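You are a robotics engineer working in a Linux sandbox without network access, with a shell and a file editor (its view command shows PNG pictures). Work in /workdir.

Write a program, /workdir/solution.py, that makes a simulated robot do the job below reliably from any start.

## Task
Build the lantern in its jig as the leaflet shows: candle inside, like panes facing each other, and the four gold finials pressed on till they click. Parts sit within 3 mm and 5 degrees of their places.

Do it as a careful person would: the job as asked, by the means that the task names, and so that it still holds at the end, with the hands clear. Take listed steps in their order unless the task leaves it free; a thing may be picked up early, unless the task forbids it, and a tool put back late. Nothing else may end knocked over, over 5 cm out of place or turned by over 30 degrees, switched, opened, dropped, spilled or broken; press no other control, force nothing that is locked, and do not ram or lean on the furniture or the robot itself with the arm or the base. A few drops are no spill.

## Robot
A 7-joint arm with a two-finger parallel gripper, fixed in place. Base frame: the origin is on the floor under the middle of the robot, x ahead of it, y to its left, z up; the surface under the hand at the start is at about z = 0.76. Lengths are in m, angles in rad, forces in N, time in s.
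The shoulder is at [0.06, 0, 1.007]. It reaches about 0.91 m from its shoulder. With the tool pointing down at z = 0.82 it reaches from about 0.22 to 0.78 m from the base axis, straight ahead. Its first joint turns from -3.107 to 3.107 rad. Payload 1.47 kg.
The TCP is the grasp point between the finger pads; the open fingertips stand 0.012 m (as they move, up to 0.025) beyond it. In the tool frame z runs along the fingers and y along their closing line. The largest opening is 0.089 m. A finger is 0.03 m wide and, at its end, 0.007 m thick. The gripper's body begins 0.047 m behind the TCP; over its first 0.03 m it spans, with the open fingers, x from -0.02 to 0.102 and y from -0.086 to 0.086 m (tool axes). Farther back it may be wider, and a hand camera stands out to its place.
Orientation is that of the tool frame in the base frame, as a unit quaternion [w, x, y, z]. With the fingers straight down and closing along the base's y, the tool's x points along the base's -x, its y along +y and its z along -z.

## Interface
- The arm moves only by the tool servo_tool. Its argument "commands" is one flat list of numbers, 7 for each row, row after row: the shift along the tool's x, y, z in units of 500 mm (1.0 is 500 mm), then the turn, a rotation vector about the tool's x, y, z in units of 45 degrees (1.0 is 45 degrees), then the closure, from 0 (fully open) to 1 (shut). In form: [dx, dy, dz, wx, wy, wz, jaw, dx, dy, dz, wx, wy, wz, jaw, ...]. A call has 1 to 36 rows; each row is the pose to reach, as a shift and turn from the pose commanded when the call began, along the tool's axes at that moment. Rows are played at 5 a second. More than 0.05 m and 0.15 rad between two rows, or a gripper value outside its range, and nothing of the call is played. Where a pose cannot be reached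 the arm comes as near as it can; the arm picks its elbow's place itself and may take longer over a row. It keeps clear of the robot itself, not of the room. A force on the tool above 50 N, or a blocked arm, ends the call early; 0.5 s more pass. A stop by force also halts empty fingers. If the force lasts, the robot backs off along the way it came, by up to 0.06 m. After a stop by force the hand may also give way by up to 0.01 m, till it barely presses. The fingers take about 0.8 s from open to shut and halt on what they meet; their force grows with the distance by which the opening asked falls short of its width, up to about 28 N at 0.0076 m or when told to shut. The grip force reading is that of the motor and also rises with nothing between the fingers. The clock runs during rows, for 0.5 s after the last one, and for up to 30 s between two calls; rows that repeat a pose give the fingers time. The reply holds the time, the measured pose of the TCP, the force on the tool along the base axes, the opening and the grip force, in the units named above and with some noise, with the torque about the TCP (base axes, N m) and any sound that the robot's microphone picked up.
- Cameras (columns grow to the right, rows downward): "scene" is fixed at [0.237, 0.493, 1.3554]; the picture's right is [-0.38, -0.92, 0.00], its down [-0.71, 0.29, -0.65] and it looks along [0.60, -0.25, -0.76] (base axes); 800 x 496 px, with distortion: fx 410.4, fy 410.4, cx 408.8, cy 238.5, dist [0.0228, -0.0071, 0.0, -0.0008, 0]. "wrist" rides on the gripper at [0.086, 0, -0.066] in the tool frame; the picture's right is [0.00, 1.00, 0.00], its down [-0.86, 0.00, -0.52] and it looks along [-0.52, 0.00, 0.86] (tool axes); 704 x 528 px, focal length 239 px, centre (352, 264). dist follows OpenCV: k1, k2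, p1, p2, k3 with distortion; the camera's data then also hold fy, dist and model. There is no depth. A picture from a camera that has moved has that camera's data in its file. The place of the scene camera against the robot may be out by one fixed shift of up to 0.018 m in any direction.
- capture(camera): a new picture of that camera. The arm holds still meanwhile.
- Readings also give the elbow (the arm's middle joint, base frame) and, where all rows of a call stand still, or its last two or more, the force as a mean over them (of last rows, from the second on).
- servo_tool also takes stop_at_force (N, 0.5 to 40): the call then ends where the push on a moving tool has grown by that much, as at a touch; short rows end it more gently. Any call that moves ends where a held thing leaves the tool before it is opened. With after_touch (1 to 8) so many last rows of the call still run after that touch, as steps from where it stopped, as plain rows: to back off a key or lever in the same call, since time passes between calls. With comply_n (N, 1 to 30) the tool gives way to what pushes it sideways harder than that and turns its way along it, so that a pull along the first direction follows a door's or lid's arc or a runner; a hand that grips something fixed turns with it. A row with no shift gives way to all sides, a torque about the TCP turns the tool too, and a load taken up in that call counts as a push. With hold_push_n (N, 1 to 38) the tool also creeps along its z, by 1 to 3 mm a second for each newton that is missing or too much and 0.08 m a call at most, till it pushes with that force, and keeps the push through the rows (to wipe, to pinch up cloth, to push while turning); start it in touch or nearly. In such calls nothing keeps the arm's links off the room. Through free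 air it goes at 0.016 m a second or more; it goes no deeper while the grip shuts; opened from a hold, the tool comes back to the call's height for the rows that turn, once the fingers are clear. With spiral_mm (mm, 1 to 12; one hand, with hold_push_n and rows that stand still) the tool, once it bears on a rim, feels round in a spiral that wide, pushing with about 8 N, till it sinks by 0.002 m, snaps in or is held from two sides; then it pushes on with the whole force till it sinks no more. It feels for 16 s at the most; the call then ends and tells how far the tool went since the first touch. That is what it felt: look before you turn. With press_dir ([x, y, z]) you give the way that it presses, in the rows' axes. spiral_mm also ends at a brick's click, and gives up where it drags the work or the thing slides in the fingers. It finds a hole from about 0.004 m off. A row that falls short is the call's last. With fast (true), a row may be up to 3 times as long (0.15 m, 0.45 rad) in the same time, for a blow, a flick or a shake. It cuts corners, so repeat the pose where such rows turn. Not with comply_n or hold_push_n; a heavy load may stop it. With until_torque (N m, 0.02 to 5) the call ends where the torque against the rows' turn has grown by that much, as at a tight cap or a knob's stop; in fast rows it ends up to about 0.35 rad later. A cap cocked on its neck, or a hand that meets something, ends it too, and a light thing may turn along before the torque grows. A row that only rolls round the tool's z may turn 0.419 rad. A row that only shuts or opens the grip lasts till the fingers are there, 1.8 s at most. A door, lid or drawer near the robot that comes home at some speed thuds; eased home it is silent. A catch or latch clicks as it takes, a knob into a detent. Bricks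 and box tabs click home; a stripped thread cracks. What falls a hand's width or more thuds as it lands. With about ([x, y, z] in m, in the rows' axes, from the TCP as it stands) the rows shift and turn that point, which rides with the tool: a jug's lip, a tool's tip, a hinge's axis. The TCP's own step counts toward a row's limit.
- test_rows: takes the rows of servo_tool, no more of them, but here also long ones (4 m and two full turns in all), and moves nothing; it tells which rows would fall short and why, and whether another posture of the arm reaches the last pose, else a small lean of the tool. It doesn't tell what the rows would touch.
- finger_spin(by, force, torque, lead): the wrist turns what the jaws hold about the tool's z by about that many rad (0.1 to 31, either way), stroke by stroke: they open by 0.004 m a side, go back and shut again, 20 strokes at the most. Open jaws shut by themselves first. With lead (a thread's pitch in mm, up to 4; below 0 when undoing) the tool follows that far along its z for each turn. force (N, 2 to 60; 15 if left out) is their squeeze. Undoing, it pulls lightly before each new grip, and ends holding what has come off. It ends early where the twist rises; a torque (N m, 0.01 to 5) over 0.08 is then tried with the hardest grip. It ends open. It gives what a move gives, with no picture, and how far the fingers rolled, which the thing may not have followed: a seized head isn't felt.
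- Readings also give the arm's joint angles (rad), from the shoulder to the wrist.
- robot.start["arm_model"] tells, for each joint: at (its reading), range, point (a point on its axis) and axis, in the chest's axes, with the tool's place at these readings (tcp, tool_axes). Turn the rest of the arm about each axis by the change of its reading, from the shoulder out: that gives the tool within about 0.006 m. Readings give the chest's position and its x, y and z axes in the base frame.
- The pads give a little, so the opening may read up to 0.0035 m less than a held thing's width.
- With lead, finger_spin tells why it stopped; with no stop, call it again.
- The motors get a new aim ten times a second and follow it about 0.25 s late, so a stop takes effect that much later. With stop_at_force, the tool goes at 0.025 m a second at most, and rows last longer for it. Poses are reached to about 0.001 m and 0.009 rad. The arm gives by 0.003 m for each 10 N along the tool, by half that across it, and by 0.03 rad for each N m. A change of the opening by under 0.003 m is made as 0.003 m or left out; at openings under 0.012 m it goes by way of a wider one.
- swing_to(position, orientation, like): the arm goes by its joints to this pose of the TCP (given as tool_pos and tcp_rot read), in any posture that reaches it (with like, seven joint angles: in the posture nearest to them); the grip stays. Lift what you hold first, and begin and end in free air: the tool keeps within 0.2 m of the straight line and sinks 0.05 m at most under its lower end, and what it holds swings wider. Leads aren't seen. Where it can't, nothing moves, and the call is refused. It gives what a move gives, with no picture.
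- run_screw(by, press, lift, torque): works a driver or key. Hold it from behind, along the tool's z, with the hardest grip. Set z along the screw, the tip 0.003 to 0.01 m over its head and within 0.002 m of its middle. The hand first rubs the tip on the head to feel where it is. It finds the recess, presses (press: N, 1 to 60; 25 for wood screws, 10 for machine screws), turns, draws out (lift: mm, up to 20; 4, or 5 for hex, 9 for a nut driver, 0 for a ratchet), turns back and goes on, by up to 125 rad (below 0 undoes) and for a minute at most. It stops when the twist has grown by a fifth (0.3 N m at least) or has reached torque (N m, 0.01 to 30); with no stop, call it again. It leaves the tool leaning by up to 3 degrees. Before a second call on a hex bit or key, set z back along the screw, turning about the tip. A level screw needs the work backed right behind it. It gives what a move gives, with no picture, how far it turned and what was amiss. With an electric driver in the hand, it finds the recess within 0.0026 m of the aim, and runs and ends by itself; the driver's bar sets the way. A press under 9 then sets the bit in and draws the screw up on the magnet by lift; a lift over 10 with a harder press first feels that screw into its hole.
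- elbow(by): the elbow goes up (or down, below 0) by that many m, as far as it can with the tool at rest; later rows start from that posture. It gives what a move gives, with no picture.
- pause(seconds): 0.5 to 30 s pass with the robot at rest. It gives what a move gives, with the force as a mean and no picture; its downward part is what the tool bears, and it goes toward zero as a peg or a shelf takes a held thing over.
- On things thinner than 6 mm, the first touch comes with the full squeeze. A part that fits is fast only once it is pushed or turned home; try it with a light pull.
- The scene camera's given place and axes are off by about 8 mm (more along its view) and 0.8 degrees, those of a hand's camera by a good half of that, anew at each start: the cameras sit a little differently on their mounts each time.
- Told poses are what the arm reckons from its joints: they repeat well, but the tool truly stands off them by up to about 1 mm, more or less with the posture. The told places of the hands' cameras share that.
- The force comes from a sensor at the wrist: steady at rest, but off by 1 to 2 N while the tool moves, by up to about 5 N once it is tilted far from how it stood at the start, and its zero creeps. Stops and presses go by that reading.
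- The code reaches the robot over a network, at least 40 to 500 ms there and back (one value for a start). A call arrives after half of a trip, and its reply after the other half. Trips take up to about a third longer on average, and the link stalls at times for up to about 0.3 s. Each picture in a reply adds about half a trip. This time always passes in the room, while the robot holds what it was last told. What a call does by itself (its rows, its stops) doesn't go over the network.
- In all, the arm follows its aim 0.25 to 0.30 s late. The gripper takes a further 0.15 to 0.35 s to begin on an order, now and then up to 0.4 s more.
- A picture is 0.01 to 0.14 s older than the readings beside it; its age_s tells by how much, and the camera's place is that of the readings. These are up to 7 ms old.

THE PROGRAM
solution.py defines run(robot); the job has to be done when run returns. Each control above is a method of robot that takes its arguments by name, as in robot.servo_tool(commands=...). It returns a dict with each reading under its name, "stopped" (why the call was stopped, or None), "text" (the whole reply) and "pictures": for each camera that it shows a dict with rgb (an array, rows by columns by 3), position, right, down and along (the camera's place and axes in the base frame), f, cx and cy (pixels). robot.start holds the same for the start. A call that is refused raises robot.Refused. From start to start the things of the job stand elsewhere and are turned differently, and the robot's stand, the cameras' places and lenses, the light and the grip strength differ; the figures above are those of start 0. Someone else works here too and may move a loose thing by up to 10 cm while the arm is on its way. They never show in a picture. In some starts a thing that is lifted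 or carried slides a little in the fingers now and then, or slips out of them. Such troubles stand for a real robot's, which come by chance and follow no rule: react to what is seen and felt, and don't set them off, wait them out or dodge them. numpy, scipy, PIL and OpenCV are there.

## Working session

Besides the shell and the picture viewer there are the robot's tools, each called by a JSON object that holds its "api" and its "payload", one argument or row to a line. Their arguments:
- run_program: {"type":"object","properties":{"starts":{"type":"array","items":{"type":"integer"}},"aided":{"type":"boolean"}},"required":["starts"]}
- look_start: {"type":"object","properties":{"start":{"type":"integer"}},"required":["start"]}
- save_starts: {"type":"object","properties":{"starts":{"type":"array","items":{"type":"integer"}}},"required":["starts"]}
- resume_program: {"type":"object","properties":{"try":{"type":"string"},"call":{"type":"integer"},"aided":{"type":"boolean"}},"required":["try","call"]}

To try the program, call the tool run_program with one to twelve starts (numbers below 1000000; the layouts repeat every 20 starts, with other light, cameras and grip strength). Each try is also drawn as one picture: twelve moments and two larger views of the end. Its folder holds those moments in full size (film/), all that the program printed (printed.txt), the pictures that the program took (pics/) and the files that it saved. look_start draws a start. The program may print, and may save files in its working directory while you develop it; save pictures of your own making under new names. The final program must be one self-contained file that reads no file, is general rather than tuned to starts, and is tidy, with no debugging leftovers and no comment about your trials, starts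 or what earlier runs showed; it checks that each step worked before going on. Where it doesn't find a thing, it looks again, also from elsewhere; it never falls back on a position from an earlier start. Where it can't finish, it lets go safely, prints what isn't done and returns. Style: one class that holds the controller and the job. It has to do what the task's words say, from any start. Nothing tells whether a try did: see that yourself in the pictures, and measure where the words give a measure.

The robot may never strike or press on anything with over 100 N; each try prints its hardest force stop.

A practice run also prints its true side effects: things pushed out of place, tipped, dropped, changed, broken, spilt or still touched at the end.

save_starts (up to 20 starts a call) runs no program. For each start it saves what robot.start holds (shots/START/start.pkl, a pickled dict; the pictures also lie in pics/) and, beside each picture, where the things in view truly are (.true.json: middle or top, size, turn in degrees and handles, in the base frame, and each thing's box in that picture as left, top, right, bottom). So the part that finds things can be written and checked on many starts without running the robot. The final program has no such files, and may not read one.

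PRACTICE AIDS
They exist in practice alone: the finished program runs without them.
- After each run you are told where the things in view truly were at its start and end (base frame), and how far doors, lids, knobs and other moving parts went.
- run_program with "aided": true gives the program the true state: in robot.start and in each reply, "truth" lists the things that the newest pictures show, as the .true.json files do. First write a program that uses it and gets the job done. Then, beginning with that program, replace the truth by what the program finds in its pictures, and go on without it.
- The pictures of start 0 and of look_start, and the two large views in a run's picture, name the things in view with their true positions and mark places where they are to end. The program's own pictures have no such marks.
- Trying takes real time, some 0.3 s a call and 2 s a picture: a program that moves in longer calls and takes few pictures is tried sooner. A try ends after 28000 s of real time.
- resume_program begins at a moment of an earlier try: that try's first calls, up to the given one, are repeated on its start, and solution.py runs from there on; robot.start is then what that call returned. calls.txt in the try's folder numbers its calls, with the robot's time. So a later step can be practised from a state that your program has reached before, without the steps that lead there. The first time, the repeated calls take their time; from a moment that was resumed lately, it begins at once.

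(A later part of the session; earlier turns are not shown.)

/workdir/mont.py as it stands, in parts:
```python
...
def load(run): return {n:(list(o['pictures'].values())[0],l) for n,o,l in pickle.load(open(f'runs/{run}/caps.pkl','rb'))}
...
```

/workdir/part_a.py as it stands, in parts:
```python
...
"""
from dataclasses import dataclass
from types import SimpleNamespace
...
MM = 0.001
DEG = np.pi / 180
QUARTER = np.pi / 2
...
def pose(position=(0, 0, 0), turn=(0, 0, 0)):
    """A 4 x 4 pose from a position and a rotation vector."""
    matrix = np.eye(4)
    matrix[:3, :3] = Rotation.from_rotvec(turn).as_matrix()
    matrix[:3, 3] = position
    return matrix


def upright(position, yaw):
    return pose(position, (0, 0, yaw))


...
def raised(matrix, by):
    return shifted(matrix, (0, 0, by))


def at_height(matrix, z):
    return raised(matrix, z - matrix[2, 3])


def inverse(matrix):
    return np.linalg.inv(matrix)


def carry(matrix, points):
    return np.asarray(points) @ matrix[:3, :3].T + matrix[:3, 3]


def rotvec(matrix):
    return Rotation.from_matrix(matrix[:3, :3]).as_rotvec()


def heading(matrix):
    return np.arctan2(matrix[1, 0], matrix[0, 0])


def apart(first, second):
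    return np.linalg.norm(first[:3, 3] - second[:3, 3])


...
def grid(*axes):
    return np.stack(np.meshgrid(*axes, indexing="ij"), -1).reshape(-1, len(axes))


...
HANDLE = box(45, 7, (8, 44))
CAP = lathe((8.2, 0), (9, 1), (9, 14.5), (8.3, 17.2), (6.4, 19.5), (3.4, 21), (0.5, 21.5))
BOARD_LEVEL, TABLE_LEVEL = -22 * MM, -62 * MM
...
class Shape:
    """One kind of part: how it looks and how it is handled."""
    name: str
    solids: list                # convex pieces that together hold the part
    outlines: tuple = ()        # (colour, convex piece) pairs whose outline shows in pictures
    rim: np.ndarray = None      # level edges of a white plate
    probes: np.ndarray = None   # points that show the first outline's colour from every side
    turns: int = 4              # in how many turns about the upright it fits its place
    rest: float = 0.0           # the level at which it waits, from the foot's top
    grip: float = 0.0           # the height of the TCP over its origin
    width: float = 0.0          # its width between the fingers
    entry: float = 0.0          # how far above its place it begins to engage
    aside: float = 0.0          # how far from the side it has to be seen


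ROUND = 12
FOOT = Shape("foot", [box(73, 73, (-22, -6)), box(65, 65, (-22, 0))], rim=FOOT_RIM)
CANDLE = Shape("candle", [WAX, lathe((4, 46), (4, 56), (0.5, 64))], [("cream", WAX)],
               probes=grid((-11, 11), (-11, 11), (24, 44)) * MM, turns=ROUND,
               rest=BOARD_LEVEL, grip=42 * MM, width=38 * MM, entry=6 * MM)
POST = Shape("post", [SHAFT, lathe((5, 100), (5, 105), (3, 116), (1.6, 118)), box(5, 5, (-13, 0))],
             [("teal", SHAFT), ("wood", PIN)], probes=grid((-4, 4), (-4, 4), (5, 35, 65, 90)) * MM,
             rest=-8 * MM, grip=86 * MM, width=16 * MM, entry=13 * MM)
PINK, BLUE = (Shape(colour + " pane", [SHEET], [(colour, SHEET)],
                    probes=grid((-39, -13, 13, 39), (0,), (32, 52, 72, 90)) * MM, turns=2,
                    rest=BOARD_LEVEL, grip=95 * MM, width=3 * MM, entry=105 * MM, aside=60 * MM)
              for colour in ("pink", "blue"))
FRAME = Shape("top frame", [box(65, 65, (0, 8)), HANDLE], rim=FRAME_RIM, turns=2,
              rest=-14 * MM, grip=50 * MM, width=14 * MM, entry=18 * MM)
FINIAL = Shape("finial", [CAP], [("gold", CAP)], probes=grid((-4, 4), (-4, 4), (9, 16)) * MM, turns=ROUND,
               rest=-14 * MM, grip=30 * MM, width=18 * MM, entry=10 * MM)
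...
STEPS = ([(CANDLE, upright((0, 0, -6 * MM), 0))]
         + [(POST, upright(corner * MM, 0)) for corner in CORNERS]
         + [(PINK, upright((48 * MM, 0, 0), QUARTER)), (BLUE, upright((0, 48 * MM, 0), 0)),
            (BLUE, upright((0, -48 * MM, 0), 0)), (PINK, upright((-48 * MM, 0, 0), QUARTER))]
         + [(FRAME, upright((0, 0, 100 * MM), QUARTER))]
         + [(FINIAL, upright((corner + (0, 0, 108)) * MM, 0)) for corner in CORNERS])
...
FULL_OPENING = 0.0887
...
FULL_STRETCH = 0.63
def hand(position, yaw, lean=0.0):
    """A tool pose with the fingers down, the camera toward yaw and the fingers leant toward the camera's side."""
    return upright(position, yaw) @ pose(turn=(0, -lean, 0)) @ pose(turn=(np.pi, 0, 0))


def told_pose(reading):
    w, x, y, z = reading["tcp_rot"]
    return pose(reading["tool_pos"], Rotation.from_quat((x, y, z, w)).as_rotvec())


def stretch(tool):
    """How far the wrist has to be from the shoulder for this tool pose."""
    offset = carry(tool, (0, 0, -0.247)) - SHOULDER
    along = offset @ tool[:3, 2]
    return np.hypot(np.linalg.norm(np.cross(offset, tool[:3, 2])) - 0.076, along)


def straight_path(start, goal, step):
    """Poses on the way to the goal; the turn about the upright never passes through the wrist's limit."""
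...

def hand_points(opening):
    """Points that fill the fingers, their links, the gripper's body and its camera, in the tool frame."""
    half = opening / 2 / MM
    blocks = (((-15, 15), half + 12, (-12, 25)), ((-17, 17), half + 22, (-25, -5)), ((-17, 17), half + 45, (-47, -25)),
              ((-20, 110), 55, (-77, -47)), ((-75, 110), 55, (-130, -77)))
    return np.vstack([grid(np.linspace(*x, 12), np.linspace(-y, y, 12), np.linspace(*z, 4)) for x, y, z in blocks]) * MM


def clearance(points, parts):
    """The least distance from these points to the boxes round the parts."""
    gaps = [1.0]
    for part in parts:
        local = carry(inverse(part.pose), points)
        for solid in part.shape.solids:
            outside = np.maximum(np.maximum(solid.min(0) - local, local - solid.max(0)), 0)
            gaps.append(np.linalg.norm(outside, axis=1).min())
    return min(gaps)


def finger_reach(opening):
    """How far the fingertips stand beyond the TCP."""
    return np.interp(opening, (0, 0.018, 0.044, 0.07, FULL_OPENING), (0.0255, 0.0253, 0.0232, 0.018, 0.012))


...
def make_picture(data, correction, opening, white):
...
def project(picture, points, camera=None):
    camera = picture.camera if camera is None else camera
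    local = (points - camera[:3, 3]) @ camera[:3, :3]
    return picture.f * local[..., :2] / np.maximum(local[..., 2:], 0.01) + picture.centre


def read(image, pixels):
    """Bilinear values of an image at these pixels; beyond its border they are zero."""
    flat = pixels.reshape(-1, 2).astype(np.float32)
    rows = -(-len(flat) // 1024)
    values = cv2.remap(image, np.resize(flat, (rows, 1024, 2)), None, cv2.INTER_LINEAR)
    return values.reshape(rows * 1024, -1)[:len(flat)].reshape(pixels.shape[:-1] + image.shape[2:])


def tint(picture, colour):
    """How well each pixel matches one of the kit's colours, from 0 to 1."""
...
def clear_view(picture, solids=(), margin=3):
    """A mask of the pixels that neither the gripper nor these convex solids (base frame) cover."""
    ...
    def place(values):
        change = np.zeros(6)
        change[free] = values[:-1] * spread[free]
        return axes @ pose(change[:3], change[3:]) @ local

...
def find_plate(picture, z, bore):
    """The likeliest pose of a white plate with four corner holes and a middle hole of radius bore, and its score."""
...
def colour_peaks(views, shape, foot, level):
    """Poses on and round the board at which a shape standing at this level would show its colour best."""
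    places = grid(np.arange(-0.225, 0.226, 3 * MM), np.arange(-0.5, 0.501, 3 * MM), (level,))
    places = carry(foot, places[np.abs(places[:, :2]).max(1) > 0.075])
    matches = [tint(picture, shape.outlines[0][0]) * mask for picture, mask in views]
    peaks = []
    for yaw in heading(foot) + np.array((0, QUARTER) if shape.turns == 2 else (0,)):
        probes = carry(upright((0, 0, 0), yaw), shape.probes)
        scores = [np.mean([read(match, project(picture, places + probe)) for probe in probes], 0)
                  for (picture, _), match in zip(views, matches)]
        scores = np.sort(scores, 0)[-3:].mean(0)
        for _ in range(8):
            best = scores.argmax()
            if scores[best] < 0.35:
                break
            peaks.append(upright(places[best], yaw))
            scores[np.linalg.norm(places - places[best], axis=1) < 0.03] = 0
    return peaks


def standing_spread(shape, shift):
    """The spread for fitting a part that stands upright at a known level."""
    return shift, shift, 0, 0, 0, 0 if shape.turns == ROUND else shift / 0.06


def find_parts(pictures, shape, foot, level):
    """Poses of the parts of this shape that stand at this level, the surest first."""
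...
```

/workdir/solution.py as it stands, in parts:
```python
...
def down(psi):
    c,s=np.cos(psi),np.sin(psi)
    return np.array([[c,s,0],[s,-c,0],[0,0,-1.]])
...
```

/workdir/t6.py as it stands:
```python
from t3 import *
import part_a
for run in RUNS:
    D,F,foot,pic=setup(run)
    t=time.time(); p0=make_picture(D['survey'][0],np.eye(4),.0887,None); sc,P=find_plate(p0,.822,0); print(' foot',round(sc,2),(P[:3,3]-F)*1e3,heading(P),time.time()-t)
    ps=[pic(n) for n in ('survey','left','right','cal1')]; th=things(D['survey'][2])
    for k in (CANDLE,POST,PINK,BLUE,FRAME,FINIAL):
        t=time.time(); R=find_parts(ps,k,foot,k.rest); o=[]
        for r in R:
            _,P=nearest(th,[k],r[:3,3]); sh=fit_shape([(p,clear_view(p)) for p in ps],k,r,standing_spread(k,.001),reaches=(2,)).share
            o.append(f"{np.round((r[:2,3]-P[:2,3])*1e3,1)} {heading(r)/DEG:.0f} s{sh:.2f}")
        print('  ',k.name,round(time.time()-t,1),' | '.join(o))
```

```bash
cd /workdir; python - <<'E'
s=open('part_a.py').read()
s=s.replace('''    matches = [tint(picture, shape.outlines[0][0]) * mask for picture, mask in views]
''','''    matches = [tint(picture, shape.outlines[0][0]) * mask for picture, mask in views]
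    matches = [match - cv2.blur(match, (121, 121)) for match in matches]
''').replace("if scores[best] < 0.35:","if scores[best] < 0.3:")
open('part_a.py','w').write(s)
E
python t6.py | grep -v -e frame -e foot
cat > part_b.py <<'E'


# ---------------------------------------------------------------------------------------------- the job

PLAY = 24 * MM        # how much wider than a part the fingers open
LOOK = 65 * MM        # how far above its grip a part is looked at
HOVER = 12 * MM       # the gap under a part while it is lined up
PAD = 12 * MM         # the middle of the finger pads, beyond the TCP
LEANS = np.array((0, 10, 20, 30)) * DEG
NUDGES = np.array([(0, 0), (0, 0), (1.5, 0), (-1.5, 0), (0, 1.5), (0, -1.5), (3, 0), (-3, 0), (4.5, 0), (-4.5, 0)]) * MM
FOOT_LOOKOUTS = ((0.46, 0.0), (0.46, 0.25), (0.46, -0.25), (0.34, 0.0), (0.58, 0.0))
CALIBRATION_VIEWS = (   # place from the foot, yaw and roll
    ((0, 0, 0.13), 0, 0), ((-0.04, 0.06, 0.15), 0, 0.35), ((-0.04, -0.06, 0.15), 0, -0.35),
    ((0.02, 0.02, 0.13), -QUARTER, 0), ((0.03, 0.04, 0.13), -2.4, 0),
    ((-0.02, -0.02, 0.13), QUARTER, 0), ((0.03, -0.04, 0.13), 2.4, 0))


class Mishap(Exception):
    """Something went wrong with one part, which may be tried again."""


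class GiveUp(Exception):
    """The job cannot go on."""


@dataclass(eq=False)
class Part:
    shape: Shape
    pose: np.ndarray


class LanternBuilder:
    """Drives the arm and builds the lantern."""

    def __init__(self, robot):
        self.robot = robot
        self.reading = robot.start
        self.tool = told_pose(robot.start)
        self.opening = FULL_OPENING
        self.correction = np.eye(4)
        self.white = None
        self.foot = None
        self.loose = []
        self.built = []
        self.held = None
        self.steps_left = list(STEPS)

    # ------------------------------------------------------------------------------------------ moving

    def play(self, path, touch=None):
        """Runs the tool through these poses. Tells whether it met the force `touch` on the way."""
        options = {"stop_at_force": touch} if touch else {}
        while path:
            count = 36 if abs(heading(path[-1]) - heading(self.tool)) < 3 else 20
            rows, path = path[:count], path[count:]
            steps = [inverse(self.tool) @ row for row in rows]
            commands = [np.r_[step[:3, 3] / 0.5, rotvec(step) / (45 * DEG), 1 - self.opening / FULL_OPENING]
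                        for step in steps]
            self.reading = self.robot.servo_tool(commands=np.ravel(commands).tolist(), **options)
            self.tool, stop = rows[-1], self.reading["stopped"]
            if stop and "as was asked" in stop:
                self.tool = at_height(self.tool, self.reading["tool_pos"][2])
                return True
            if stop or apart(self.tool, told_pose(self.reading)) > 0.025:
                self.tool = told_pose(self.reading)
                raise Mishap(stop or "the arm fell short")
        return False

    def move(self, goal, step=0.04, settle=0):
        self.play(straight_path(self.tool, goal, step) + [goal] * settle)

    def lower(self, by, touch, step=1 * MM):
        """Goes straight down. Tells whether it touched something."""
        return self.play(straight_path(self.tool, raised(self.tool, -by), step), touch)

    def set_opening(self, opening):
        self.opening = min(opening, FULL_OPENING)
        self.play([self.tool] * 5)

    def safe_level(self, hanging=0.0):
        """The height of the TCP at which the fingers, and what hangs from them, pass over everything."""
        tops = [carry(part.pose, solid)[:, 2].max() for part in self.loose + self.built for solid in part.shape.solids]
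        return max(tops + [self.foot[2, 3] + 0.118]) + max(hanging, 0.04) + 0.015

    def travel(self, goal):
        """Goes up, across and down to the goal."""
        hanging = 0.0
        if self.held:
            placed = self.tool @ self.held.pose
            hanging = self.tool[2, 3] - carry(placed, np.vstack(self.held.shape.solids))[:, 2].min()
        level = self.safe_level(hanging)
        if self.tool[2, 3] < level - 5 * MM:
            self.move(at_height(self.tool, level))
        if goal[2, 3] < level:
            self.move(at_height(goal, level))
        self.move(goal, settle=2)

    # ------------------------------------------------------------------------------------------ looking

    def look(self):
        data = self.robot.capture(camera="wrist")["pictures"]["wrist"]
        picture = make_picture(data, self.correction, self.reading["grip_width"], self.white)
        self.tool = picture.tool
        return picture

    def view(self, picture, hiding=()):
        """A picture with the mask of what the gripper and these parts leave in sight."""
        solids = [carry(part.pose, solid) for part in hiding for solid in part.shape.solids]
        return [(picture, clear_view(picture, solids))]

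    def find_foot(self):
        """Finds the foot and calibrates the hand camera on it."""
        w, x, y, z = 0.0, np.cos(7.5 * DEG), 0.0, np.sin(7.5 * DEG)
        self.reading = self.robot.swing_to(position=[0.46, 0.0, 1.13], orientation=[w, x, y, z],
                                           like=[0.0, -0.2, 0.0, 1.9, 0.0, 1.4, 0.0])
        self.tool = told_pose(self.reading)
        for x, y in FOOT_LOOKOUTS:
            self.move(hand((x, y, 1.13), 0, 15 * DEG), settle=2)
            score, self.foot = find_plate(self.look(), 0.76 - TABLE_LEVEL, 0)
            if score > 0.7 and self.calibrate():
                return
            self.move(at_height(self.tool, 1.13))
        raise GiveUp("the lantern's foot is not to be found")

    def calibrate(self):
        pictures = []
        for offset, yaw, roll in CALIBRATION_VIEWS:
            goal = hand(self.foot[:3, 3] + offset, yaw) @ pose(turn=(roll, 0, 0))
            if pictures:
                self.move(goal, settle=2)
            else:
                self.travel(goal)
            pictures.append(self.look())
        correction, foot, share = fit_camera(pictures, self.foot)
        if share < 0.7:
            return False
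        self.correction, self.foot = correction, foot
        spots = carry(foot, grid((-0.035, 0.035), np.linspace(-0.035, 0.035, 9), (0,)))
        self.white = np.median(np.vstack([read(picture.rgb, project(picture, spots)) for picture in pictures]), 0)
        return True

    def survey(self, forward):
        """Looks along the board and lists the parts that are still needed."""
        pictures = []
        for sideways in (0.32, 0.14, -0.14, -0.32):
            self.travel(hand(carry(self.foot, (forward, sideways, 0.24)), heading(self.foot), 20 * DEG))
            pictures.append(self.look())
        self.loose = []
        for shape, needed in Counter(shape for shape, _ in self.steps_left).items():
            found = []
            for level in dict.fromkeys((shape.rest, BOARD_LEVEL, TABLE_LEVEL)):
                if len(found) < needed:
                    found += [placed for placed in find_parts(pictures, shape, self.foot, level)
                              if all(apart(placed, other) > 0.05 for other in found)]
            self.loose += [Part(shape, placed) for placed in found[:needed]]

    def nearest(self, shape):
        """The loose part of this shape that is nearest to the robot; searches for one if none is known."""
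        for forward in (None, -0.1, -0.04, -0.15):
            if forward is not None:
                self.survey(forward)
            parts = [part for part in self.loose if part.shape is shape]
            if parts:
                return min(parts, key=lambda part: np.linalg.norm(part.pose[:2, 3]))
        raise GiveUp(f"no {shape.name} is to be found")

    # ------------------------------------------------------------------------------------------ planning

    def awkwardness(self, tool, shape, others):
        """A cost for a tool pose: the wrist's twist, the arm's stretch and the nearness of other parts."""
        yaw = heading(tool)
        if abs(yaw) > 2.5 or abs(yaw - np.arctan2(tool[1, 3], tool[0, 3])) > 2.7:
            return np.inf
        reach = max(stretch(tool), stretch(at_height(tool, self.safe_level(shape.grip + shape.entry % 0.1))))
        gap = clearance(carry(tool, hand_points(shape.width + PLAY)), others)
        return 0.1 * abs(yaw) + 200 * max(reach - FULL_STRETCH, 0) + 3 * np.exp(-gap / 0.008)

    def plan(self, part, seat):
        """Chooses the grip, as the tool's pose on the part, and how to count the part's and its seat's turn."""
        shape = part.shape
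        others = [other for other in self.loose + self.built if other is not part]
        turns = [upright((0, 0, 0), 2 * np.pi * k / shape.turns) for k in range(shape.turns)]
        plans = []
        for lean in LEANS:
            grip = hand((0, 0, shape.grip - PAD), 0, lean) @ pose((0, 0, -PAD))
            costs, ends = lean, []
            for placed in (part.pose, seat):
                options = [self.awkwardness(placed @ turn @ grip, shape, others) for turn in turns]
                costs += min(options)
                ends.append(placed @ turns[np.argmin(options)])
            plans.append((costs, grip, *ends))
        return min(plans, key=lambda plan: plan[0])[1:]

    # ------------------------------------------------------------------------------------------ picking

    def pick(self, part, seat):
        """Takes a part. Returns its seat, turned to suit the grip."""
        shape = part.shape
        grip, part.pose, seat = self.plan(part, seat)
        self.loose.remove(part)
        self.opening = shape.width + PLAY
        part.pose = self.measure(part, grip)
        self.move(raised(part.pose @ grip, LOOK))
        if self.lower(LOOK, touch=6, step=4 * MM):
            raise Mishap(f"the fingers met something on their way round the {shape.name}")
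        self.set_opening(0)
        self.held = Part(shape, inverse(self.tool) @ part.pose)
        self.held.origin = part.pose
        self.check_width()
        picture = self.look()
        self.held.pose = inverse(self.tool) @ part.pose
        self.held.seen = self.fit_held(picture, self.held.pose, (2 * MM, 0.5 * MM, 2 * MM, 1 * DEG, 1 * DEG, 0))
        self.move(raised(self.tool, 0.03), step=7 * MM)
        self.check_width()
        return seat

    def measure(self, part, grip):
        """The pose of a loose part from close by."""
        shape, placed = part.shape, part.pose
        side = -np.sign(placed[:2, 1] @ placed[:2, 3])
        for _ in range(3):
            self.travel(raised(placed @ pose((0, side * shape.aside, 0)) @ grip, LOOK))
            fit = fit_shape(self.view(self.look()), shape, placed, standing_spread(shape, 4 * MM))
            if fit.share < 0.42:
                break
            if apart(fit.pose, placed) < 5 * MM:
                return fit.pose
            placed = fit.pose
        self.loose = [other for other in self.loose if other.shape is not shape]
        raise Mishap(f"the {shape.name} is not where it was")

    def check_width(self):
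        if not -3.6 * MM < self.reading["grip_width"] - self.held.shape.width < 3 * MM \
                or self.reading["grip_width"] < 1 * MM:
            raise Mishap(f"the {self.held.shape.name} is not in the fingers")

    def fit_held(self, picture, guess, spread, reaches=(8, 4, 2)):
        """Fits the held part, turning it about the pads. Both guess and result are in the tool frame."""
        placed, shape = picture.tool @ guess, self.held.shape
        fit = fit_shape(self.view(picture), shape, placed, spread, placed @ pose((0, 0, shape.grip - PAD)), reaches)
        if fit.share < 0.25:
            raise Mishap(f"the {shape.name} does not show in the fingers")
        return inverse(picture.tool) @ fit.pose

    def track_held(self, picture):
        """Follows the held part where it has slid or turned in the fingers."""
        held = self.held
        seen = self.fit_held(picture, held.seen, (2 * MM, 0.5 * MM, 5 * MM, 1 * DEG, 3 * DEG, 0), (12, 6, 3, 2))
        if apart(seen, held.seen) > 1.5 * MM:
            held.pose, held.seen = seen @ inverse(held.seen) @ held.pose, seen
        yaw = 1 * DEG * (held.shape.turns == 2)
        held.pose = self.fit_held(picture, held.pose, (0, 0.5 * MM, 0, 0.5 * DEG, 0, yaw), (3, 2))

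    # ------------------------------------------------------------------------------------------ placing

    def sight(self, picture, seat):
        """The seat as this picture shows it, by the foot or, once that is on, the top frame."""
        frames = [part for part in self.built if part.shape is FRAME]
        mark = frames[0] if frames else Part(FOOT, self.foot)
        hiding = [part for part in self.loose + self.built if part is not mark and
                  (not frames or part.shape is FINIAL)] + [Part(self.held.shape, picture.tool @ self.held.pose)]
        if frames:
            hiding.append(Part(Shape("handle", [HANDLE]), mark.pose))
        fit = fit_shape(self.view(picture, hiding), mark.shape, mark.pose, standing_spread(FOOT, 1 * MM), None, (4, 2))
        return fit.pose @ inverse(mark.pose) @ seat if fit.share > 0.5 else seat

    def line_up(self, seat, nudge):
        """Brings the held part right over its seat. Returns the seat as last seen."""
        for _ in range(4):
            picture = self.look()
            self.track_held(picture)
            site = self.sight(picture, seat)
            wanted = site @ pose((*nudge, self.held.shape.entry + HOVER))
            error = inverse(wanted) @ self.tool @ self.held.pose
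            self.move(wanted @ inverse(self.held.pose), step=0.01, settle=1)
            if np.linalg.norm(error[:2, 3]) < 1 * MM and np.linalg.norm(rotvec(error)) < 1 * DEG:
                break
        return site

    def insert(self, seat):
        """Lowers the held part into its seat by touch, trying again a little aside where it is held up."""
        shape = self.held.shape
        self.travel(raised(seat, shape.entry + HOVER) @ inverse(self.held.pose))
        for nudge in NUDGES:
            site = self.line_up(seat, nudge)
            above = self.tool
            for level, step in ((shape.entry + 3 * MM, 3 * MM), (max(shape.entry - 18 * MM, 6 * MM), 1 * MM),
                                (6 * MM, 4 * MM), (-8 * MM, 1 * MM)):
                if self.height_over(site) > level + 1 * MM and self.lower(self.height_over(site) - level, 5, step):
                    break
            if self.height_over(site) < 3.5 * MM:
                return site
            self.move(above, step=0.01, settle=2)
        raise GiveUp(f"the {shape.name} does not go into its place")

    def height_over(self, site):
        return (self.tool @ self.held.pose)[2, 3] - site[2, 3]

    def release(self):
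        shape, self.held = self.held.shape, None
        self.set_opening(shape.width + 0.75 * PLAY)
        self.move(raised(self.tool, LOOK), settle=2)

    def shows(self, picture, part):
        """Whether the picture shows the part at its place."""
        hiding = [other for other in self.built if other.shape is POST] if part.shape in (PINK, BLUE) else []
        fit = fit_shape(self.view(picture, hiding), part.shape, part.pose, standing_spread(part.shape, 2 * MM), None, (4, 2))
        return fit.share > 0.3 and apart(fit.pose, part.pose) < 3 * MM

    def confirm(self, part):
        """Looks for the part at its place, from where the hand is and then from two other sides."""
        if self.shows(self.look(), part):
            return True
        for sideways in (0.07, -0.07):
            self.travel(hand(part.pose[:3, 3] + (-0.03, sideways, part.shape.grip + LOOK), 0) @ np.eye(4))
            if self.shows(self.look(), part):
                return True
        return False

    def press_home(self, site):
        """Presses a finial down with the shut fingertips till it clicks."""
        above = hand(raised(site, CAP[:, 2].max() + finger_reach(0) + 8 * MM)[:3, 3], heading(self.tool))
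        self.set_opening(0)
        self.move(above)
        if not self.lower(14 * MM, touch=3):
            raise Mishap("the finial is not on its pin")
        free = self.reading["wrist_force"][2]
        clicked = False
        for depth in (6 * MM,) + (2 * MM,) * 9:
            self.move(raised(self.tool, -depth), step=1 * MM)
            clicked = "heard" in self.reading and any(word in self.reading["heard"] for word in ("snap", "click"))
            if clicked or self.reading["wrist_force"][2] - free > 32:
                break
        self.move(above, step=5 * MM)
        if not clicked:
            raise GiveUp("a finial does not click")

    # ------------------------------------------------------------------------------------------ the steps

    def mount(self, shape, place):
        """Fetches a part of this shape and puts it in its place on the foot."""
        seat = self.foot @ place
        for _ in range(5):
            try:
                site = self.insert(self.pick(self.nearest(shape), seat))
                self.release()
                if not self.confirm(Part(shape, site)):
                    raise Mishap(f"the {shape.name} does not show in its place")
                if shape is FINIAL:
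                    self.press_home(site)
                self.built.append(Part(shape, site))
                return
            except Mishap as mishap:
                print(f"Trying again: {mishap}.")
                self.let_go()
        raise GiveUp(f"the {shape.name} went wrong again and again")

    def let_go(self):
        """Puts back what the fingers still hold and takes the hand up."""
        if self.held and self.reading["grip_width"] > 1 * MM:
            self.travel(raised(self.held.origin, 0.04) @ inverse(self.held.pose))
            self.lower(0.05, touch=5)
        self.held = None
        self.set_opening(self.reading["grip_width"] + PLAY)
        self.move(at_height(self.tool, max(self.tool[2, 3], self.safe_level())))

    def build(self):
        try:
            self.find_foot()
            while self.steps_left:
                self.mount(*self.steps_left[0])
                self.steps_left.pop(0)
        except (GiveUp, Mishap, self.robot.Refused) as trouble:
            print(f"Stopped: {trouble}. Not done: {', '.join(shape.name for shape, _ in self.steps_left)}.")
        else:
            print("The lantern is built.")
        self.let_go()


def run(robot):
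    LanternBuilder(robot).build()
E
sed -i 's/^from dataclasses import dataclass/from collections import Counter\nfrom dataclasses import dataclass/' part_a.py
cat > part_dev.py <<'E'


# ================================================================= DEV ONLY
import pickle as _pk, time as _time, traceback as _tb
_LOG = open('log.txt', 'w')
def _log(*a):
    print(*a, file=_LOG); _LOG.flush()
np.set_printoptions(precision=1, suppress=True, linewidth=200)
class _Rec:
    def __init__(s, robot):
        s.r = robot; s.start = robot.start; s.Refused = robot.Refused; s.calls = []; s.truth = robot.start.get('truth'); s.t = 0; s.pic = 0
    def __getattr__(s, name):
        def call(**kw):
            o = getattr(s.r, name)(**kw)
            if name == 'capture':
                s.truth = o.get('truth'); s.pic = len(s.calls) + 1
            light = dict(o); light['pictures'] = {c: {k: v for k, v in d.items() if k != 'rgb'} for c, d in (o.get('pictures') or {}).items()}
            s.calls.append((name, kw, light)); s.t = o.get('t', s.t)
            if o.get('heard') or (o.get('stopped') and 'as was asked' not in o['stopped']):
                _log('   !!!', len(s.calls), o.get('heard'), o.get('stopped'), o.get('tool_pos'), o.get('wrist_force'))
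            return o
        return call
_OFF = {'candle': .032, 'post': .0525, 'pink pane': .048, 'blue pane': .048, 'top frame': .022, 'finial': .0105}
def _err(b, shape, P):
    T = [t for t in (b.robot.truth or []) if all(w in t['name'] for w in shape.name.split())]
    if not T: return ''
    c = carry(P, (0, 0, _OFF[shape.name])); t = min(T, key=lambda t: np.linalg.norm(t['centre'] - c))
    return f"ERR {(c - t['centre']) * 1e3} true yaw {t['yaw']} tilt {t['tilt']}"
def _ps(P): return f"{P[:3, 3] * 1e3} {rotvec(P) / DEG}"
_fit = fit_shape
def fit_shape(views, shape, guess, spread, *a, **k):
    r = _fit(views, shape, guess, spread, *a, **k)
    if len(views) == 1: _log(f'      fit {shape.name} d {_ps(inverse(guess) @ r.pose)} n {r.matched} s {r.share:.2f}')
    return r
_fc = fit_camera
def fit_camera(p, f):
    r = _fc(p, f); _log('   cam', _ps(r[0]), 'foot', _ps(r[1]), 'from', _ps(f), r[2]); return r
def _wrap(name, after):
    f = getattr(LanternBuilder, name)
    def g(b, *a, **k):
        r = f(b, *a, **k)
        try: _log(f'[{len(b.robot.calls)} t{b.robot.t:.0f} p{b.robot.pic}] {name}', after(b, r, *a))
        except Exception: _log(_tb.format_exc())
        return r
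    setattr(LanternBuilder, name, g)
_wrap('survey', lambda b, r, *a: ''.join(f'\n     {p.shape.name} {_ps(inverse(b.foot) @ p.pose)} {_err(b, p.shape, p.pose)}' for p in b.loose))
_wrap('plan', lambda b, r, part, seat: f'==== {part.shape.name} lean {np.arcsin(r[0][0, 2]) / DEG:.0f} pick {heading(r[1]) / DEG:.0f} place {heading(r[2]) / DEG:.0f}')
_wrap('measure', lambda b, r, part, grip: f"{_err(b, part.shape, r)} joints {b.reading['joint angles']}")
_wrap('pick', lambda b, r, *a: f"w {b.reading['grip_width']}")
_wrap('track_held', lambda b, r, p: f"{_ps(b.held.pose @ pose(turn=(np.pi, 0, 0)))} {_err(b, b.held.shape, p.tool @ b.held.pose)}")
_wrap('height_over', lambda b, r, *a: f"{r * 1e3:.1f} {b.reading['wrist_force']}") if False else None
_wrap('lower', lambda b, r, *a: f"{r} z {b.tool[2, 3]:.4f} F {b.reading['wrist_force']}" + (f" origin {((b.tool @ b.held.pose)[2, 3] - b.foot[2, 3]) * 1e3:.1f}" if b.held else ''))
_wrap('shows', lambda b, r, p, part: f"{r} {_err(b, part.shape, part.pose)}")
_wrap('press_home', lambda b, r, *a: '')
_wrap('let_go', lambda b, r, *a: '')
def run(robot):
    rec = _Rec(robot); t = _time.time()
    try: LanternBuilder(rec).build()
    finally:
        _pk.dump(rec.calls, open('calls.pkl', 'wb')); print('calls', len(rec.calls), 't', rec.t, 'real', round(_time.time() - t))
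E
cat > mk.sh <<'E'
#!/bin/bash
cd /workdir; if [ "$1" = final ]; then cat part_a.py part_b.py > solution.py; else cat part_a.py part_b.py part_dev.py > solution.py; fi
python -m py_compile solution.py && wc -l solution.py
E
chmod +x mk.sh; ./mk.sh; python - <<'E'
from part_a import *
print(Rotation.from_matrix(hand((0,0,0),0,15*DEG)[:3,:3]).as_quat(), np.sin(7.5*DEG))
E
```

```text
006_start0 [ 0.91 -2.39 -0.1 ] [ 5.16 -2.47 -2.31] [ 0.37 -0.26 -1.25] -1.9 1.0 0.1
   candle 0.4 [0.9 0.3] -0 s0.66
   post 0.5 [ 0.8 -0. ] -0 s0.72 | [0.5 0.3] -0 s0.71 | [ 0.7 -0.1] 2 s0.68 | [ 0.8 -0.4] -1 s0.59
   pink pane 0.5 [-0.2 -0.4] 90 s0.69 | [-1.5 -5. ] 92 s0.48
   blue pane 0.5 [-0.9 -2.1] 90 s0.83 | [ 0.1 -0.2] 90 s0.62
   finial 0.2 [-0.1 -0.5] -0 s0.73 | [-0.4 -0. ] -0 s0.67 | [0.7 0.5] -0 s0.61 | [1.1 0.9] -0 s0.53
008_start1 [ 2.69 -1.39  4.84] [ 3.13  0.52 -3.26] [ 0.37 -0.25 -1.75] 0.7 1.0 0.1
   candle 0.3 [0.7 0.1] 0 s0.60
   post 0.4 [ 0.3 -0. ] 1 s0.70 | [0.3 0. ] 0 s0.64 | [0.3 0.4] 0 s0.64 | [0.4 0.1] 3 s0.48
   pink pane 0.4 [0.3 0.2] 90 s0.68 | [2.5 4.5] 91 s0.51
   blue pane 0.5 [ 0.2 -0.7] 90 s0.88 | [0.3 0.3] 90 s0.58
   finial 0.2 [ 0.6 -0.5] 0 s0.66 | [ 0.9 -0. ] 0 s0.62 | [2.1 1.6] 0 s0.47 | [2.  1.5] 0 s0.46
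008_start2 [ 1.44 -4.02  6.15] [10.16  2.07 -0.98] [ 0.63  0.15 -1.09] 0.5 1.0 0.1
   candle 0.3 [0.7 0.5] 0 s0.70
   post 0.4 [0.3 0.6] 1 s0.71 | [0.4 0.8] 1 s0.66 | [0.3 0.7] -0 s0.64 | [0.5 0.6] 1 s0.58
   pink pane 0.3 [-0.2  1. ] 91 s0.75
   blue pane 0.5 [ 0.6 -0. ] 90 s0.85 | [0.3 0.4] 90 s0.65
   finial 0.2 [ 0.7 -0.4] 0 s0.71 | [0.6 0.5] 0 s0.55 | [ 0.7 -0.1] 0 s0.63 | [0.8 0.9] 0 s0.55
008_start3 [0.89 5.83 6.44] [-5.    0.51  3.46] [-0.27 -0.21 -1.22] 1.0 1.0 0.1
   candle 0.3 [-0.1 -0.5] 0 s0.64
   post 0.4 [-0.4 -0.2] 2 s0.69 | [-0.4  0.1] -1 s0.67 | [-0.6  0.1] -1 s0.67 | [ 0.1 -0.7] 4 s0.55
   pink pane 0.4 [-1.  -2.3] 91 s0.70 | [ -2.  -11.8] 92 s0.57
   blue pane 0.5 [-0.1 -0.5] 90 s0.91 | [-0.4 -0.2] 90 s0.60
   finial 0.2 [-0.1 -0.8] 0 s0.74 | [1.2 1. ] 0 s0.67 | [ 0.4 -0.3] 0 s0.59 | [1.3 1.2] 0 s0.56
008_start10 [ 3.19 -1.7   4.1 ] [ 0.46 -7.56  8.39] [ 0.39  0.18 -1.99] -1.9 1.0 0.1
   candle 0.3 [0.9 0.9] -0 s0.64
   post 0.4 [0.9 0.5] 1 s0.69 | [0.9 1. ] -3 s0.69 | [0.9 0.5] -1 s0.65 | [ 0.9 -0.2] 3 s0.56
   pink pane 0.3 [ 0.4 -0.3] 90 s0.49
   blue pane 0.3 [-0.3 -1.8] 90 s0.98 | [ 0.6 -0.1] 90 s0.58
   finial 0.2 [-0. -0.] -0 s0.84 | [0.4 0.2] -0 s0.79 | [-0.3 -0.1] -0 s0.72 | [0.4 0.5] -0 s0.75
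008_start11 [-2.89  0.42 -3.85] [-9.81 -5.79  8.76] [-0.   -0.28 -1.03] -0.9 1.0 0.1
   candle 0.3 [0.6 0.1] -0 s0.63
   post 0.4 [ 0.4 -0.1] 1 s0.69 | [ 0.3 -0.1] 1 s0.65 | [0.3 0.1] 0 s0.62 | [ 0.3 -0.4] 1 s0.56
   pink pane 0.4 [-0.6  0.1] 91 s0.65
   blue pane 0.6 [-0.8 -0.9] 90 s0.62 | [-0.3 -0.7] 90 s0.52 | [-0.2 47. ] 90 s0.40
   finial 0.2 [-0.1 -0.5] -0 s0.62 | [-0.1 -0.7] -0 s0.60 | [-0.3  0.3] -0 s0.50 | [0.2 0.1] -0 s0.52
008_start17 [ 0.05 -1.85  3.21] [-3.65 -4.23 -0.09] [ 0.29  0.42 -1.21] -0.1 1.0 0.1
   candle 0.3 [0.4 0.5] -0 s0.64
   post 0.4 [0.  0.5] 0 s0.71 | [-0.   0.8] -0 s0.66 | [-0.   0.9] 1 s0.66 | [0.1 0.5] -1 s0.62
   pink pane 0.4 [0.  0.5] 90 s0.66 | [-0.4 -1.1] 90 s0.61
   blue pane 0.6 [-0.9 -2.3] 90 s0.79 | [-0.1 -0.1] 90 s0.60
   finial 0.2 [ 0.1 -0.3] -0 s0.73 | [ 0.1 -0.3] -0 s0.67 | [1.1 1.5] -0 s0.60 | [1.  0.9] -0 s0.54
939 solution.py
[ 9.91444861e-01 -7.99242418e-18  1.30526192e-01  6.07084888e-17] 0.13052619222005157
```

```bash
cd /workdir; cat part_a.py part_b.py > sol.py; cat > t8.py <<'E'
from sol import *
import pickle,json,glob,time
class R: start={'tool_pos':[.4,0,1.1],'tcp_rot':[0,1,0,0]}
feet=set()
for s in range(20):
    for f in glob.glob(f'shots/{s}/pics/*.true.json'):
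        T=json.load(open(f)); T=T if isinstance(T,list) else T['things']
        for t in T:
            if 'foot' in t['name'] or 'board' in t['name']: feet.add((tuple(t['centre'][:2]),s))
print(sorted(feet))
for F in [(.42,-.08),(.42,.12),(.57,.12),(.57,-.08),(.57,.02)]:
    b=LanternBuilder(R); b.foot=upright((*F,.822),0)
    L=[(CANDLE,-75,175,0),(FRAME,45,175,90)]+[(POST,x,y,0) for x in(40,-35) for y in(295,365)]+[(PINK,80,-175,90),(BLUE,20,-175,90),(BLUE,80,-295,90),(PINK,20,-295,90)]+[(FINIAL,-50,-140-62*i,0) for i in range(4)]
    b.loose=[Part(k,b.foot@upright((x*MM,y*MM,k.rest),a*DEG)) for k,x,y,a in L]
    o=[]; t=time.time()
    for k,place in STEPS:
        p=b.nearest(k); g,P,S=b.plan(p,b.foot@place); b.loose.remove(p); oth=b.loose+b.built
        lv=b.safe_level(k.grip+k.entry%.1)
        o.append(f"{k.name[:5]} L{np.arcsin(g[0,2])/DEG:.0f} {heading(P)/DEG:.0f}/{heading(S)/DEG:.0f} s{max(stretch(at_height(P@g,lv)),stretch(at_height(S@g,lv))):.3f} g{clearance(carry(P@g,hand_points(k.width+PLAY)),oth)*1e3:.0f}/{clearance(carry(S@g,hand_points(k.width+PLAY)),oth)*1e3:.0f}")
        b.built.append(Part(k,S))
    print(F,round(time.time()-t,1)); print('   '+'\n   '.join(' | '.join(o[i:i+5]) for i in (0,5,10)))
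E
python t8.py
```

```text
[((0.42, -0.08), 17), ((0.42, 0.02), 3), ((0.42, 0.02), 9), ((0.42, 0.07), 0), ((0.42, 0.07), 7), ((0.42, 0.12), 1), ((0.47, -0.08), 2), ((0.47, -0.03), 11), ((0.47, -0.03), 16), ((0.47, -0.03), 19), ((0.47, 0.02), 12), ((0.47, 0.07), 4), ((0.52, -0.03), 5), ((0.52, 0.07), 14), ((0.52, 0.07), 18), ((0.52, 0.12), 8)]
(0.42, -0.08) 1.4
   candl L0 0/0 s0.380 g37/56 | post L0 90/0 s0.444 g5/25 | post L10 0/0 s0.429 g28/25 | post L0 -90/90 s0.479 g45/25 | post L0 0/-90 s0.509 g108/25
   pink  L0 -90/90 s0.524 g23/22 | blue  L0 -90/0 s0.482 g46/22 | blue  L0 90/0 s0.582 g23/22 | pink  L0 90/90 s0.545 g54/22 | top f L0 90/90 s0.430 g46/31
   finia L0 0/0 s0.423 g17/0 | finia L0 -90/0 s0.438 g38/0 | finia L0 90/0 s0.467 g38/0 | finia L0 0/0 s0.507 g198/0
(0.42, 0.12) 1.4
   candl L0 0/0 s0.413 g37/56 | post L0 90/0 s0.538 g5/25 | post L10 0/0 s0.561 g28/25 | post L0 -90/90 s0.580 g45/25 | post L0 0/-90 s0.626 g108/25
   pink  L0 90/90 s0.457 g23/22 | blue  L0 -90/0 s0.436 g23/22 | blue  L0 -90/0 s0.495 g60/22 | pink  L0 -90/90 s0.471 g57/22 | top f L0 90/90 s0.500 g46/31
   finia L0 0/0 s0.449 g17/0 | finia L0 -90/0 s0.427 g38/0 | finia L0 90/0 s0.382 g38/0 | finia L0 0/0 s0.395 g198/0
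(0.57, 0.12) 1.4
   candl L0 0/0 s0.511 g37/56 | post L0 90/0 s0.628 g5/25 | post L20 0/0 s0.606 g42/25 | post L20 90/0 s0.624 g40/29 | post L30 0/0 s0.617 g104/25
   pink  L0 90/90 s0.576 g23/22 | blue  L0 -90/0 s0.547 g23/22 | blue  L0 -90/0 s0.615 g60/22 | pink  L0 -90/90 s0.595 g57/22 | top f L0 90/90 s0.612 g46/31
   finia L0 0/0 s0.570 g17/0 | finia L0 -90/0 s0.552 g38/0 | finia L0 90/0 s0.491 g38/0 | finia L0 0/0 s0.501 g198/0
(0.57, -0.08) 1.4
   candl L0 0/0 s0.503 g37/56 | post L0 90/0 s0.565 g5/25 | post L10 0/0 s0.532 g28/25 | post L0 -90/90 s0.593 g45/25 | post L0 0/-90 s0.618 g108/25
   pink  L10 -90/90 s0.620 g20/19 | blue  L0 -90/0 s0.591 g46/22 | blue  L20 -90/0 s0.639 g16/12 | pink  L10 -90/90 s0.618 g53/19 | top f L0 90/90 s0.554 g46/31
   finia L0 0/0 s0.549 g17/0 | finia L0 -90/0 s0.561 g38/0 | finia L0 90/0 s0.563 g38/0 | finia L0 0/0 s0.598 g198/0
(0.57, 0.02) 1.4
   candl L0 0/0 s0.498 g37/56 | post L0 90/0 s0.575 g5/25 | post L10 0/0 s0.575 g28/25 | post L10 90/0 s0.607 g27/27 | post L10 0/0 s0.626 g108/25
   pink  L0 90/90 s0.599 g23/22 | blue  L0 -90/0 s0.560 g23/22 | blue  L10 -90/0 s0.627 g57/19 | pink  L0 -90/90 s0.610 g57/22 | top f L0 90/90 s0.576 g46/31
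   finia L0 0/0 s0.552 g17/0 | finia L0 -90/0 s0.549 g38/0 | finia L0 90/0 s0.516 g38/0 | finia L0 0/0 s0.543 g198/0
```

```bash
cd /workdir; python - <<'E'
s=open('part_a.py').read()
a=s.index("def hand_points"); b=s.index("def clearance")
s=s[:a]+'''def hand_points(opening):
    """Points that fill the fingers, their links, the gripper's body and its camera, in the tool frame."""
    half = opening / 2 / MM
    blocks = (((-15, 15), (half, half + 12), (-12, 25)), ((-17, 17), (half, half + 24), (-26, -12)),
              ((-17, 17), (half, half + 44), (-47, -35)), ((-20, 110), (0, 55), (-77, -47)),
              ((-75, 110), (0, 55), (-130, -77)))
    side = np.vstack([grid(np.linspace(*x, 12), np.linspace(*y, 5), np.linspace(*z, 4)) for x, y, z in blocks]) * MM
    return np.vstack([side, side * (1, -1, 1)])


'''+s[b:]
s=s.replace('''    aside: float = 0.0          # how far from the side it has to be seen
''','''    aside: float = 0.0          # how far from the side it has to be seen

    @property
    def hang(self):
        """How far it reaches below the TCP."""
        return self.grip - min(solid[:, 2].min() for solid in self.solids)
''')
open('part_a.py','w').write(s)
s=open('part_b.py').read()
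s=s.replace("self.safe_level(shape.grip + shape.entry % 0.1)","self.safe_level(shape.hang)").replace("PLAY = 24 * MM ","PLAY = 20 * MM ")
open('part_b.py','w').write(s)
E
cat part_a.py part_b.py > sol.py; python t8.py | tail -20; ./mk.sh
```

```text
(0.42, -0.08) 1.2
   candl L0 0/0 s0.380 g37/59 | post L0 90/0 s0.444 g9/25 | post L10 0/0 s0.429 g28/25 | post L0 -90/90 s0.479 g45/25 | post L10 0/0 s0.472 g111/27
   pink  L0 -90/90 s0.524 g25/24 | blue  L0 -90/0 s0.482 g46/24 | blue  L0 90/0 s0.582 g25/24 | pink  L0 90/90 s0.545 g56/24 | top f L0 90/90 s0.430 g46/32
   finia L0 0/0 s0.423 g20/5 | finia L0 -90/0 s0.438 g39/5 | finia L0 90/0 s0.467 g39/5 | finia L0 0/0 s0.507 g201/5
(0.42, 0.12) 1.3
   candl L0 0/0 s0.413 g37/59 | post L0 90/0 s0.538 g9/25 | post L10 0/0 s0.561 g28/25 | post L0 -90/90 s0.580 g45/25 | post L10 0/0 s0.596 g111/27
   pink  L0 90/90 s0.457 g25/24 | blue  L0 -90/0 s0.436 g25/24 | blue  L0 -90/0 s0.495 g62/24 | pink  L0 -90/90 s0.471 g57/24 | top f L0 90/90 s0.500 g46/32
   finia L0 0/0 s0.449 g20/5 | finia L0 -90/0 s0.427 g39/5 | finia L0 90/0 s0.382 g39/5 | finia L0 0/0 s0.395 g201/5
(0.57, 0.12) 1.3
   candl L0 0/0 s0.511 g37/59 | post L0 90/0 s0.628 g9/25 | post L20 0/0 s0.606 g42/26 | post L20 90/0 s0.624 g40/29 | post L30 0/0 s0.617 g109/30
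   pink  L0 90/90 s0.576 g25/24 | blue  L0 -90/0 s0.547 g25/24 | blue  L0 -90/0 s0.615 g62/24 | pink  L0 -90/90 s0.595 g57/24 | top f L0 90/90 s0.612 g46/32
   finia L0 0/0 s0.570 g20/5 | finia L0 -90/0 s0.552 g39/5 | finia L0 90/0 s0.491 g39/5 | finia L0 0/0 s0.501 g201/5
(0.57, -0.08) 1.3
   candl L0 0/0 s0.503 g37/59 | post L0 90/0 s0.565 g9/25 | post L10 0/0 s0.532 g28/25 | post L0 -90/90 s0.593 g45/25 | post L10 0/0 s0.577 g111/27
   pink  L10 -90/90 s0.620 g24/20 | blue  L0 -90/0 s0.591 g46/24 | blue  L30 -90/0 s0.616 g19/6 | pink  L10 -90/-90 s0.618 g54/20 | top f L0 90/90 s0.554 g46/32
   finia L0 0/0 s0.549 g20/5 | finia L0 -90/0 s0.561 g39/5 | finia L0 90/0 s0.563 g39/5 | finia L0 0/0 s0.598 g201/5
(0.57, 0.02) 1.3
   candl L0 0/0 s0.498 g37/59 | post L0 90/0 s0.575 g9/25 | post L10 0/0 s0.575 g28/25 | post L10 90/0 s0.607 g27/27 | post L10 0/0 s0.626 g111/27
   pink  L0 90/90 s0.599 g25/24 | blue  L0 -90/0 s0.560 g25/24 | blue  L10 -90/0 s0.627 g57/20 | pink  L0 -90/90 s0.610 g57/24 | top f L0 90/90 s0.576 g46/32
   finia L0 0/0 s0.552 g20/5 | finia L0 -90/0 s0.549 g39/5 | finia L0 90/0 s0.516 g39/5 | finia L0 0/0 s0.543 g201/5
946 solution.py
```

{"api": "run_program", "payload": {
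  "starts": [1,10],
  "aided": true
}}

```text
start 1: the program ran to its end; ended at 269 s after 132 calls; force stops 0; side effects: none; picture: runs/009_start1/film.png
truly, at the start (base frame, m): battery candle middle [0.345, 0.295, 0.832], turned -90.0 degrees; grooved post middle [0.385, 0.485, 0.866], turned -90.0 degrees; grooved post middle [0.385, 0.415, 0.866], turned -90.0 degrees; grooved post middle [0.46, 0.485, 0.866], turned -90.0 degrees; grooved post middle [0.46, 0.415, 0.866], turned -90.0 degrees; pink lantern pane middle [0.5, -0.055, 0.848], turned -90.0 degrees; blue lantern pane middle [0.5, -0.175, 0.848], turned -90.0 degrees; blue lantern pane middle [0.44, -0.055, 0.848], turned -90.0 degrees; pink lantern pane middle [0.44, -0.175, 0.848], turned -90.0 degrees; lantern top frame middle [0.465, 0.295, 0.83], turned -90.0 degrees; gilt finial middle [0.37, -0.02, 0.818], turned -90.0 degrees; gilt finial middle [0.37, -0.082, 0.818], turned -90.0 degrees; gilt finial middle [0.37, -0.144, 0.818], turned -90.0 degrees; gilt finial middle [0.37, -0.206, 0.818], turned -90.0 degrees; drying box door middle [0.751, -0.126, 0.887], turned to 0.0 degrees (shut 0.0, open 110.0); lantern foot middle [0.42, 0.12, 0.811], turned -90.0 degrees
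truly, at the end (base frame, m): battery candle middle [0.345, 0.294, 0.832], turned -90.0 degrees; grooved post middle [0.385, 0.485, 0.866], turned -90.0 degrees; grooved post middle [0.385, 0.415, 0.866], turned -90.0 degrees; grooved post middle [0.46, 0.485, 0.866], turned -90.0 degrees; grooved post middle [0.46, 0.415, 0.866], turned -90.0 degrees; blue lantern pane middle [0.44, -0.055, 0.848], turned -90.0 degrees; lantern top frame middle [0.465, 0.295, 0.83], turned -90.0 degrees; gilt finial middle [0.37, -0.02, 0.818], turned -90.0 degrees; gilt finial middle [0.37, -0.144, 0.818], turned -90.0 degrees; gilt finial middle [0.37, -0.206, 0.818], turned -90.0 degrees; lantern foot middle [0.42, 0.12, 0.811], turned -90.0 degrees; lantern work board middle [0.42, 0.12, 0.792], turned -90.0 degrees; felt block middle [0.675, 0.255, 0.774], turned -55.0 degrees; wax tin middle [0.7, 0.345, 0.77], turned -90.0 degrees; mixing cup middle [0.682, 0.458, 0.795], turned -90.0 degrees; sponge middle [0.7, 0.145, 0.776]
truly, parts that move: drying box door turns from 0 (shut) to 110 (open) degrees: 0 at the start, 0 to 0 on the way, 0 at the end
Trying again: the candle does not show in the fingers.
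Trying again: the candle does not show in the fingers.
Trying again: the candle does not show in the fingers.
Trying again: the candle does not show in the fingers.
Trying again: the candle does not show in the fingers.
Stopped: the candle went wrong again and again. Not done: candle, post, post, post, post, pink pane, blue pane, blue pane, pink pane, top frame, finial, finial, finial, finial.
calls 132 t 268.6 real 290

start 10: the program ran to its end; ended at 268 s after 132 calls; force stops 0; side effects: none; picture: runs/009_start10/film.png
truly, at the start (base frame, m): battery candle middle [0.495, 0.295, 0.832], turned -90.0 degrees; grooved post middle [0.535, 0.485, 0.866], turned -90.0 degrees; grooved post middle [0.535, 0.415, 0.866], turned -90.0 degrees; grooved post middle [0.61, 0.485, 0.866], turned -90.0 degrees; grooved post middle [0.61, 0.415, 0.866], turned -90.0 degrees; pink lantern pane middle [0.65, -0.055, 0.848], turned -90.0 degrees; blue lantern pane middle [0.65, -0.175, 0.848], turned -90.0 degrees; blue lantern pane middle [0.59, -0.055, 0.848], turned -90.0 degrees; pink lantern pane middle [0.59, -0.175, 0.848], turned -90.0 degrees; lantern top frame middle [0.615, 0.295, 0.83], turned -90.0 degrees; gilt finial middle [0.52, -0.02, 0.818], turned -90.0 degrees; gilt finial middle [0.52, -0.082, 0.818], turned -90.0 degrees; gilt finial middle [0.52, -0.144, 0.818], turned -90.0 degrees; gilt finial middle [0.52, -0.206, 0.818], turned -90.0 degrees
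truly, at the end (base frame, m): battery candle middle [0.497, 0.297, 0.832], turned -84.0 degrees; grooved post middle [0.535, 0.485, 0.866], turned -90.0 degrees; grooved post middle [0.535, 0.415, 0.866], turned -90.0 degrees; grooved post middle [0.61, 0.485, 0.866], turned -90.0 degrees; grooved post middle [0.61, 0.415, 0.866], turned -90.0 degrees; blue lantern pane middle [0.59, -0.055, 0.848], turned -90.0 degrees; lantern top frame middle [0.615, 0.295, 0.83], turned -90.0 degrees; gilt finial middle [0.52, -0.02, 0.818], turned -90.0 degrees; lantern foot middle [0.57, 0.12, 0.811], turned -90.0 degrees; lantern work board middle [0.57, 0.12, 0.792], turned -90.0 degrees; felt block middle [0.825, 0.255, 0.774], turned -55.0 degrees; wax tin middle [0.85, 0.345, 0.77], turned -90.0 degrees; mixing cup middle [0.832, 0.458, 0.795], turned -90.0 degrees; sponge middle [0.85, 0.145, 0.776]
Trying again: the candle does not show in the fingers.
Trying again: the candle does not show in the fingers.
Trying again: the candle does not show in the fingers.
Trying again: the candle does not show in the fingers.
Trying again: the candle does not show in the fingers.
Stopped: the candle went wrong again and again. Not done: candle, post, post, post, post, pink pane, blue pane, blue pane, pink pane, top frame, finial, finial, finial, finial.
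calls 132 t 268.0 real 297
```

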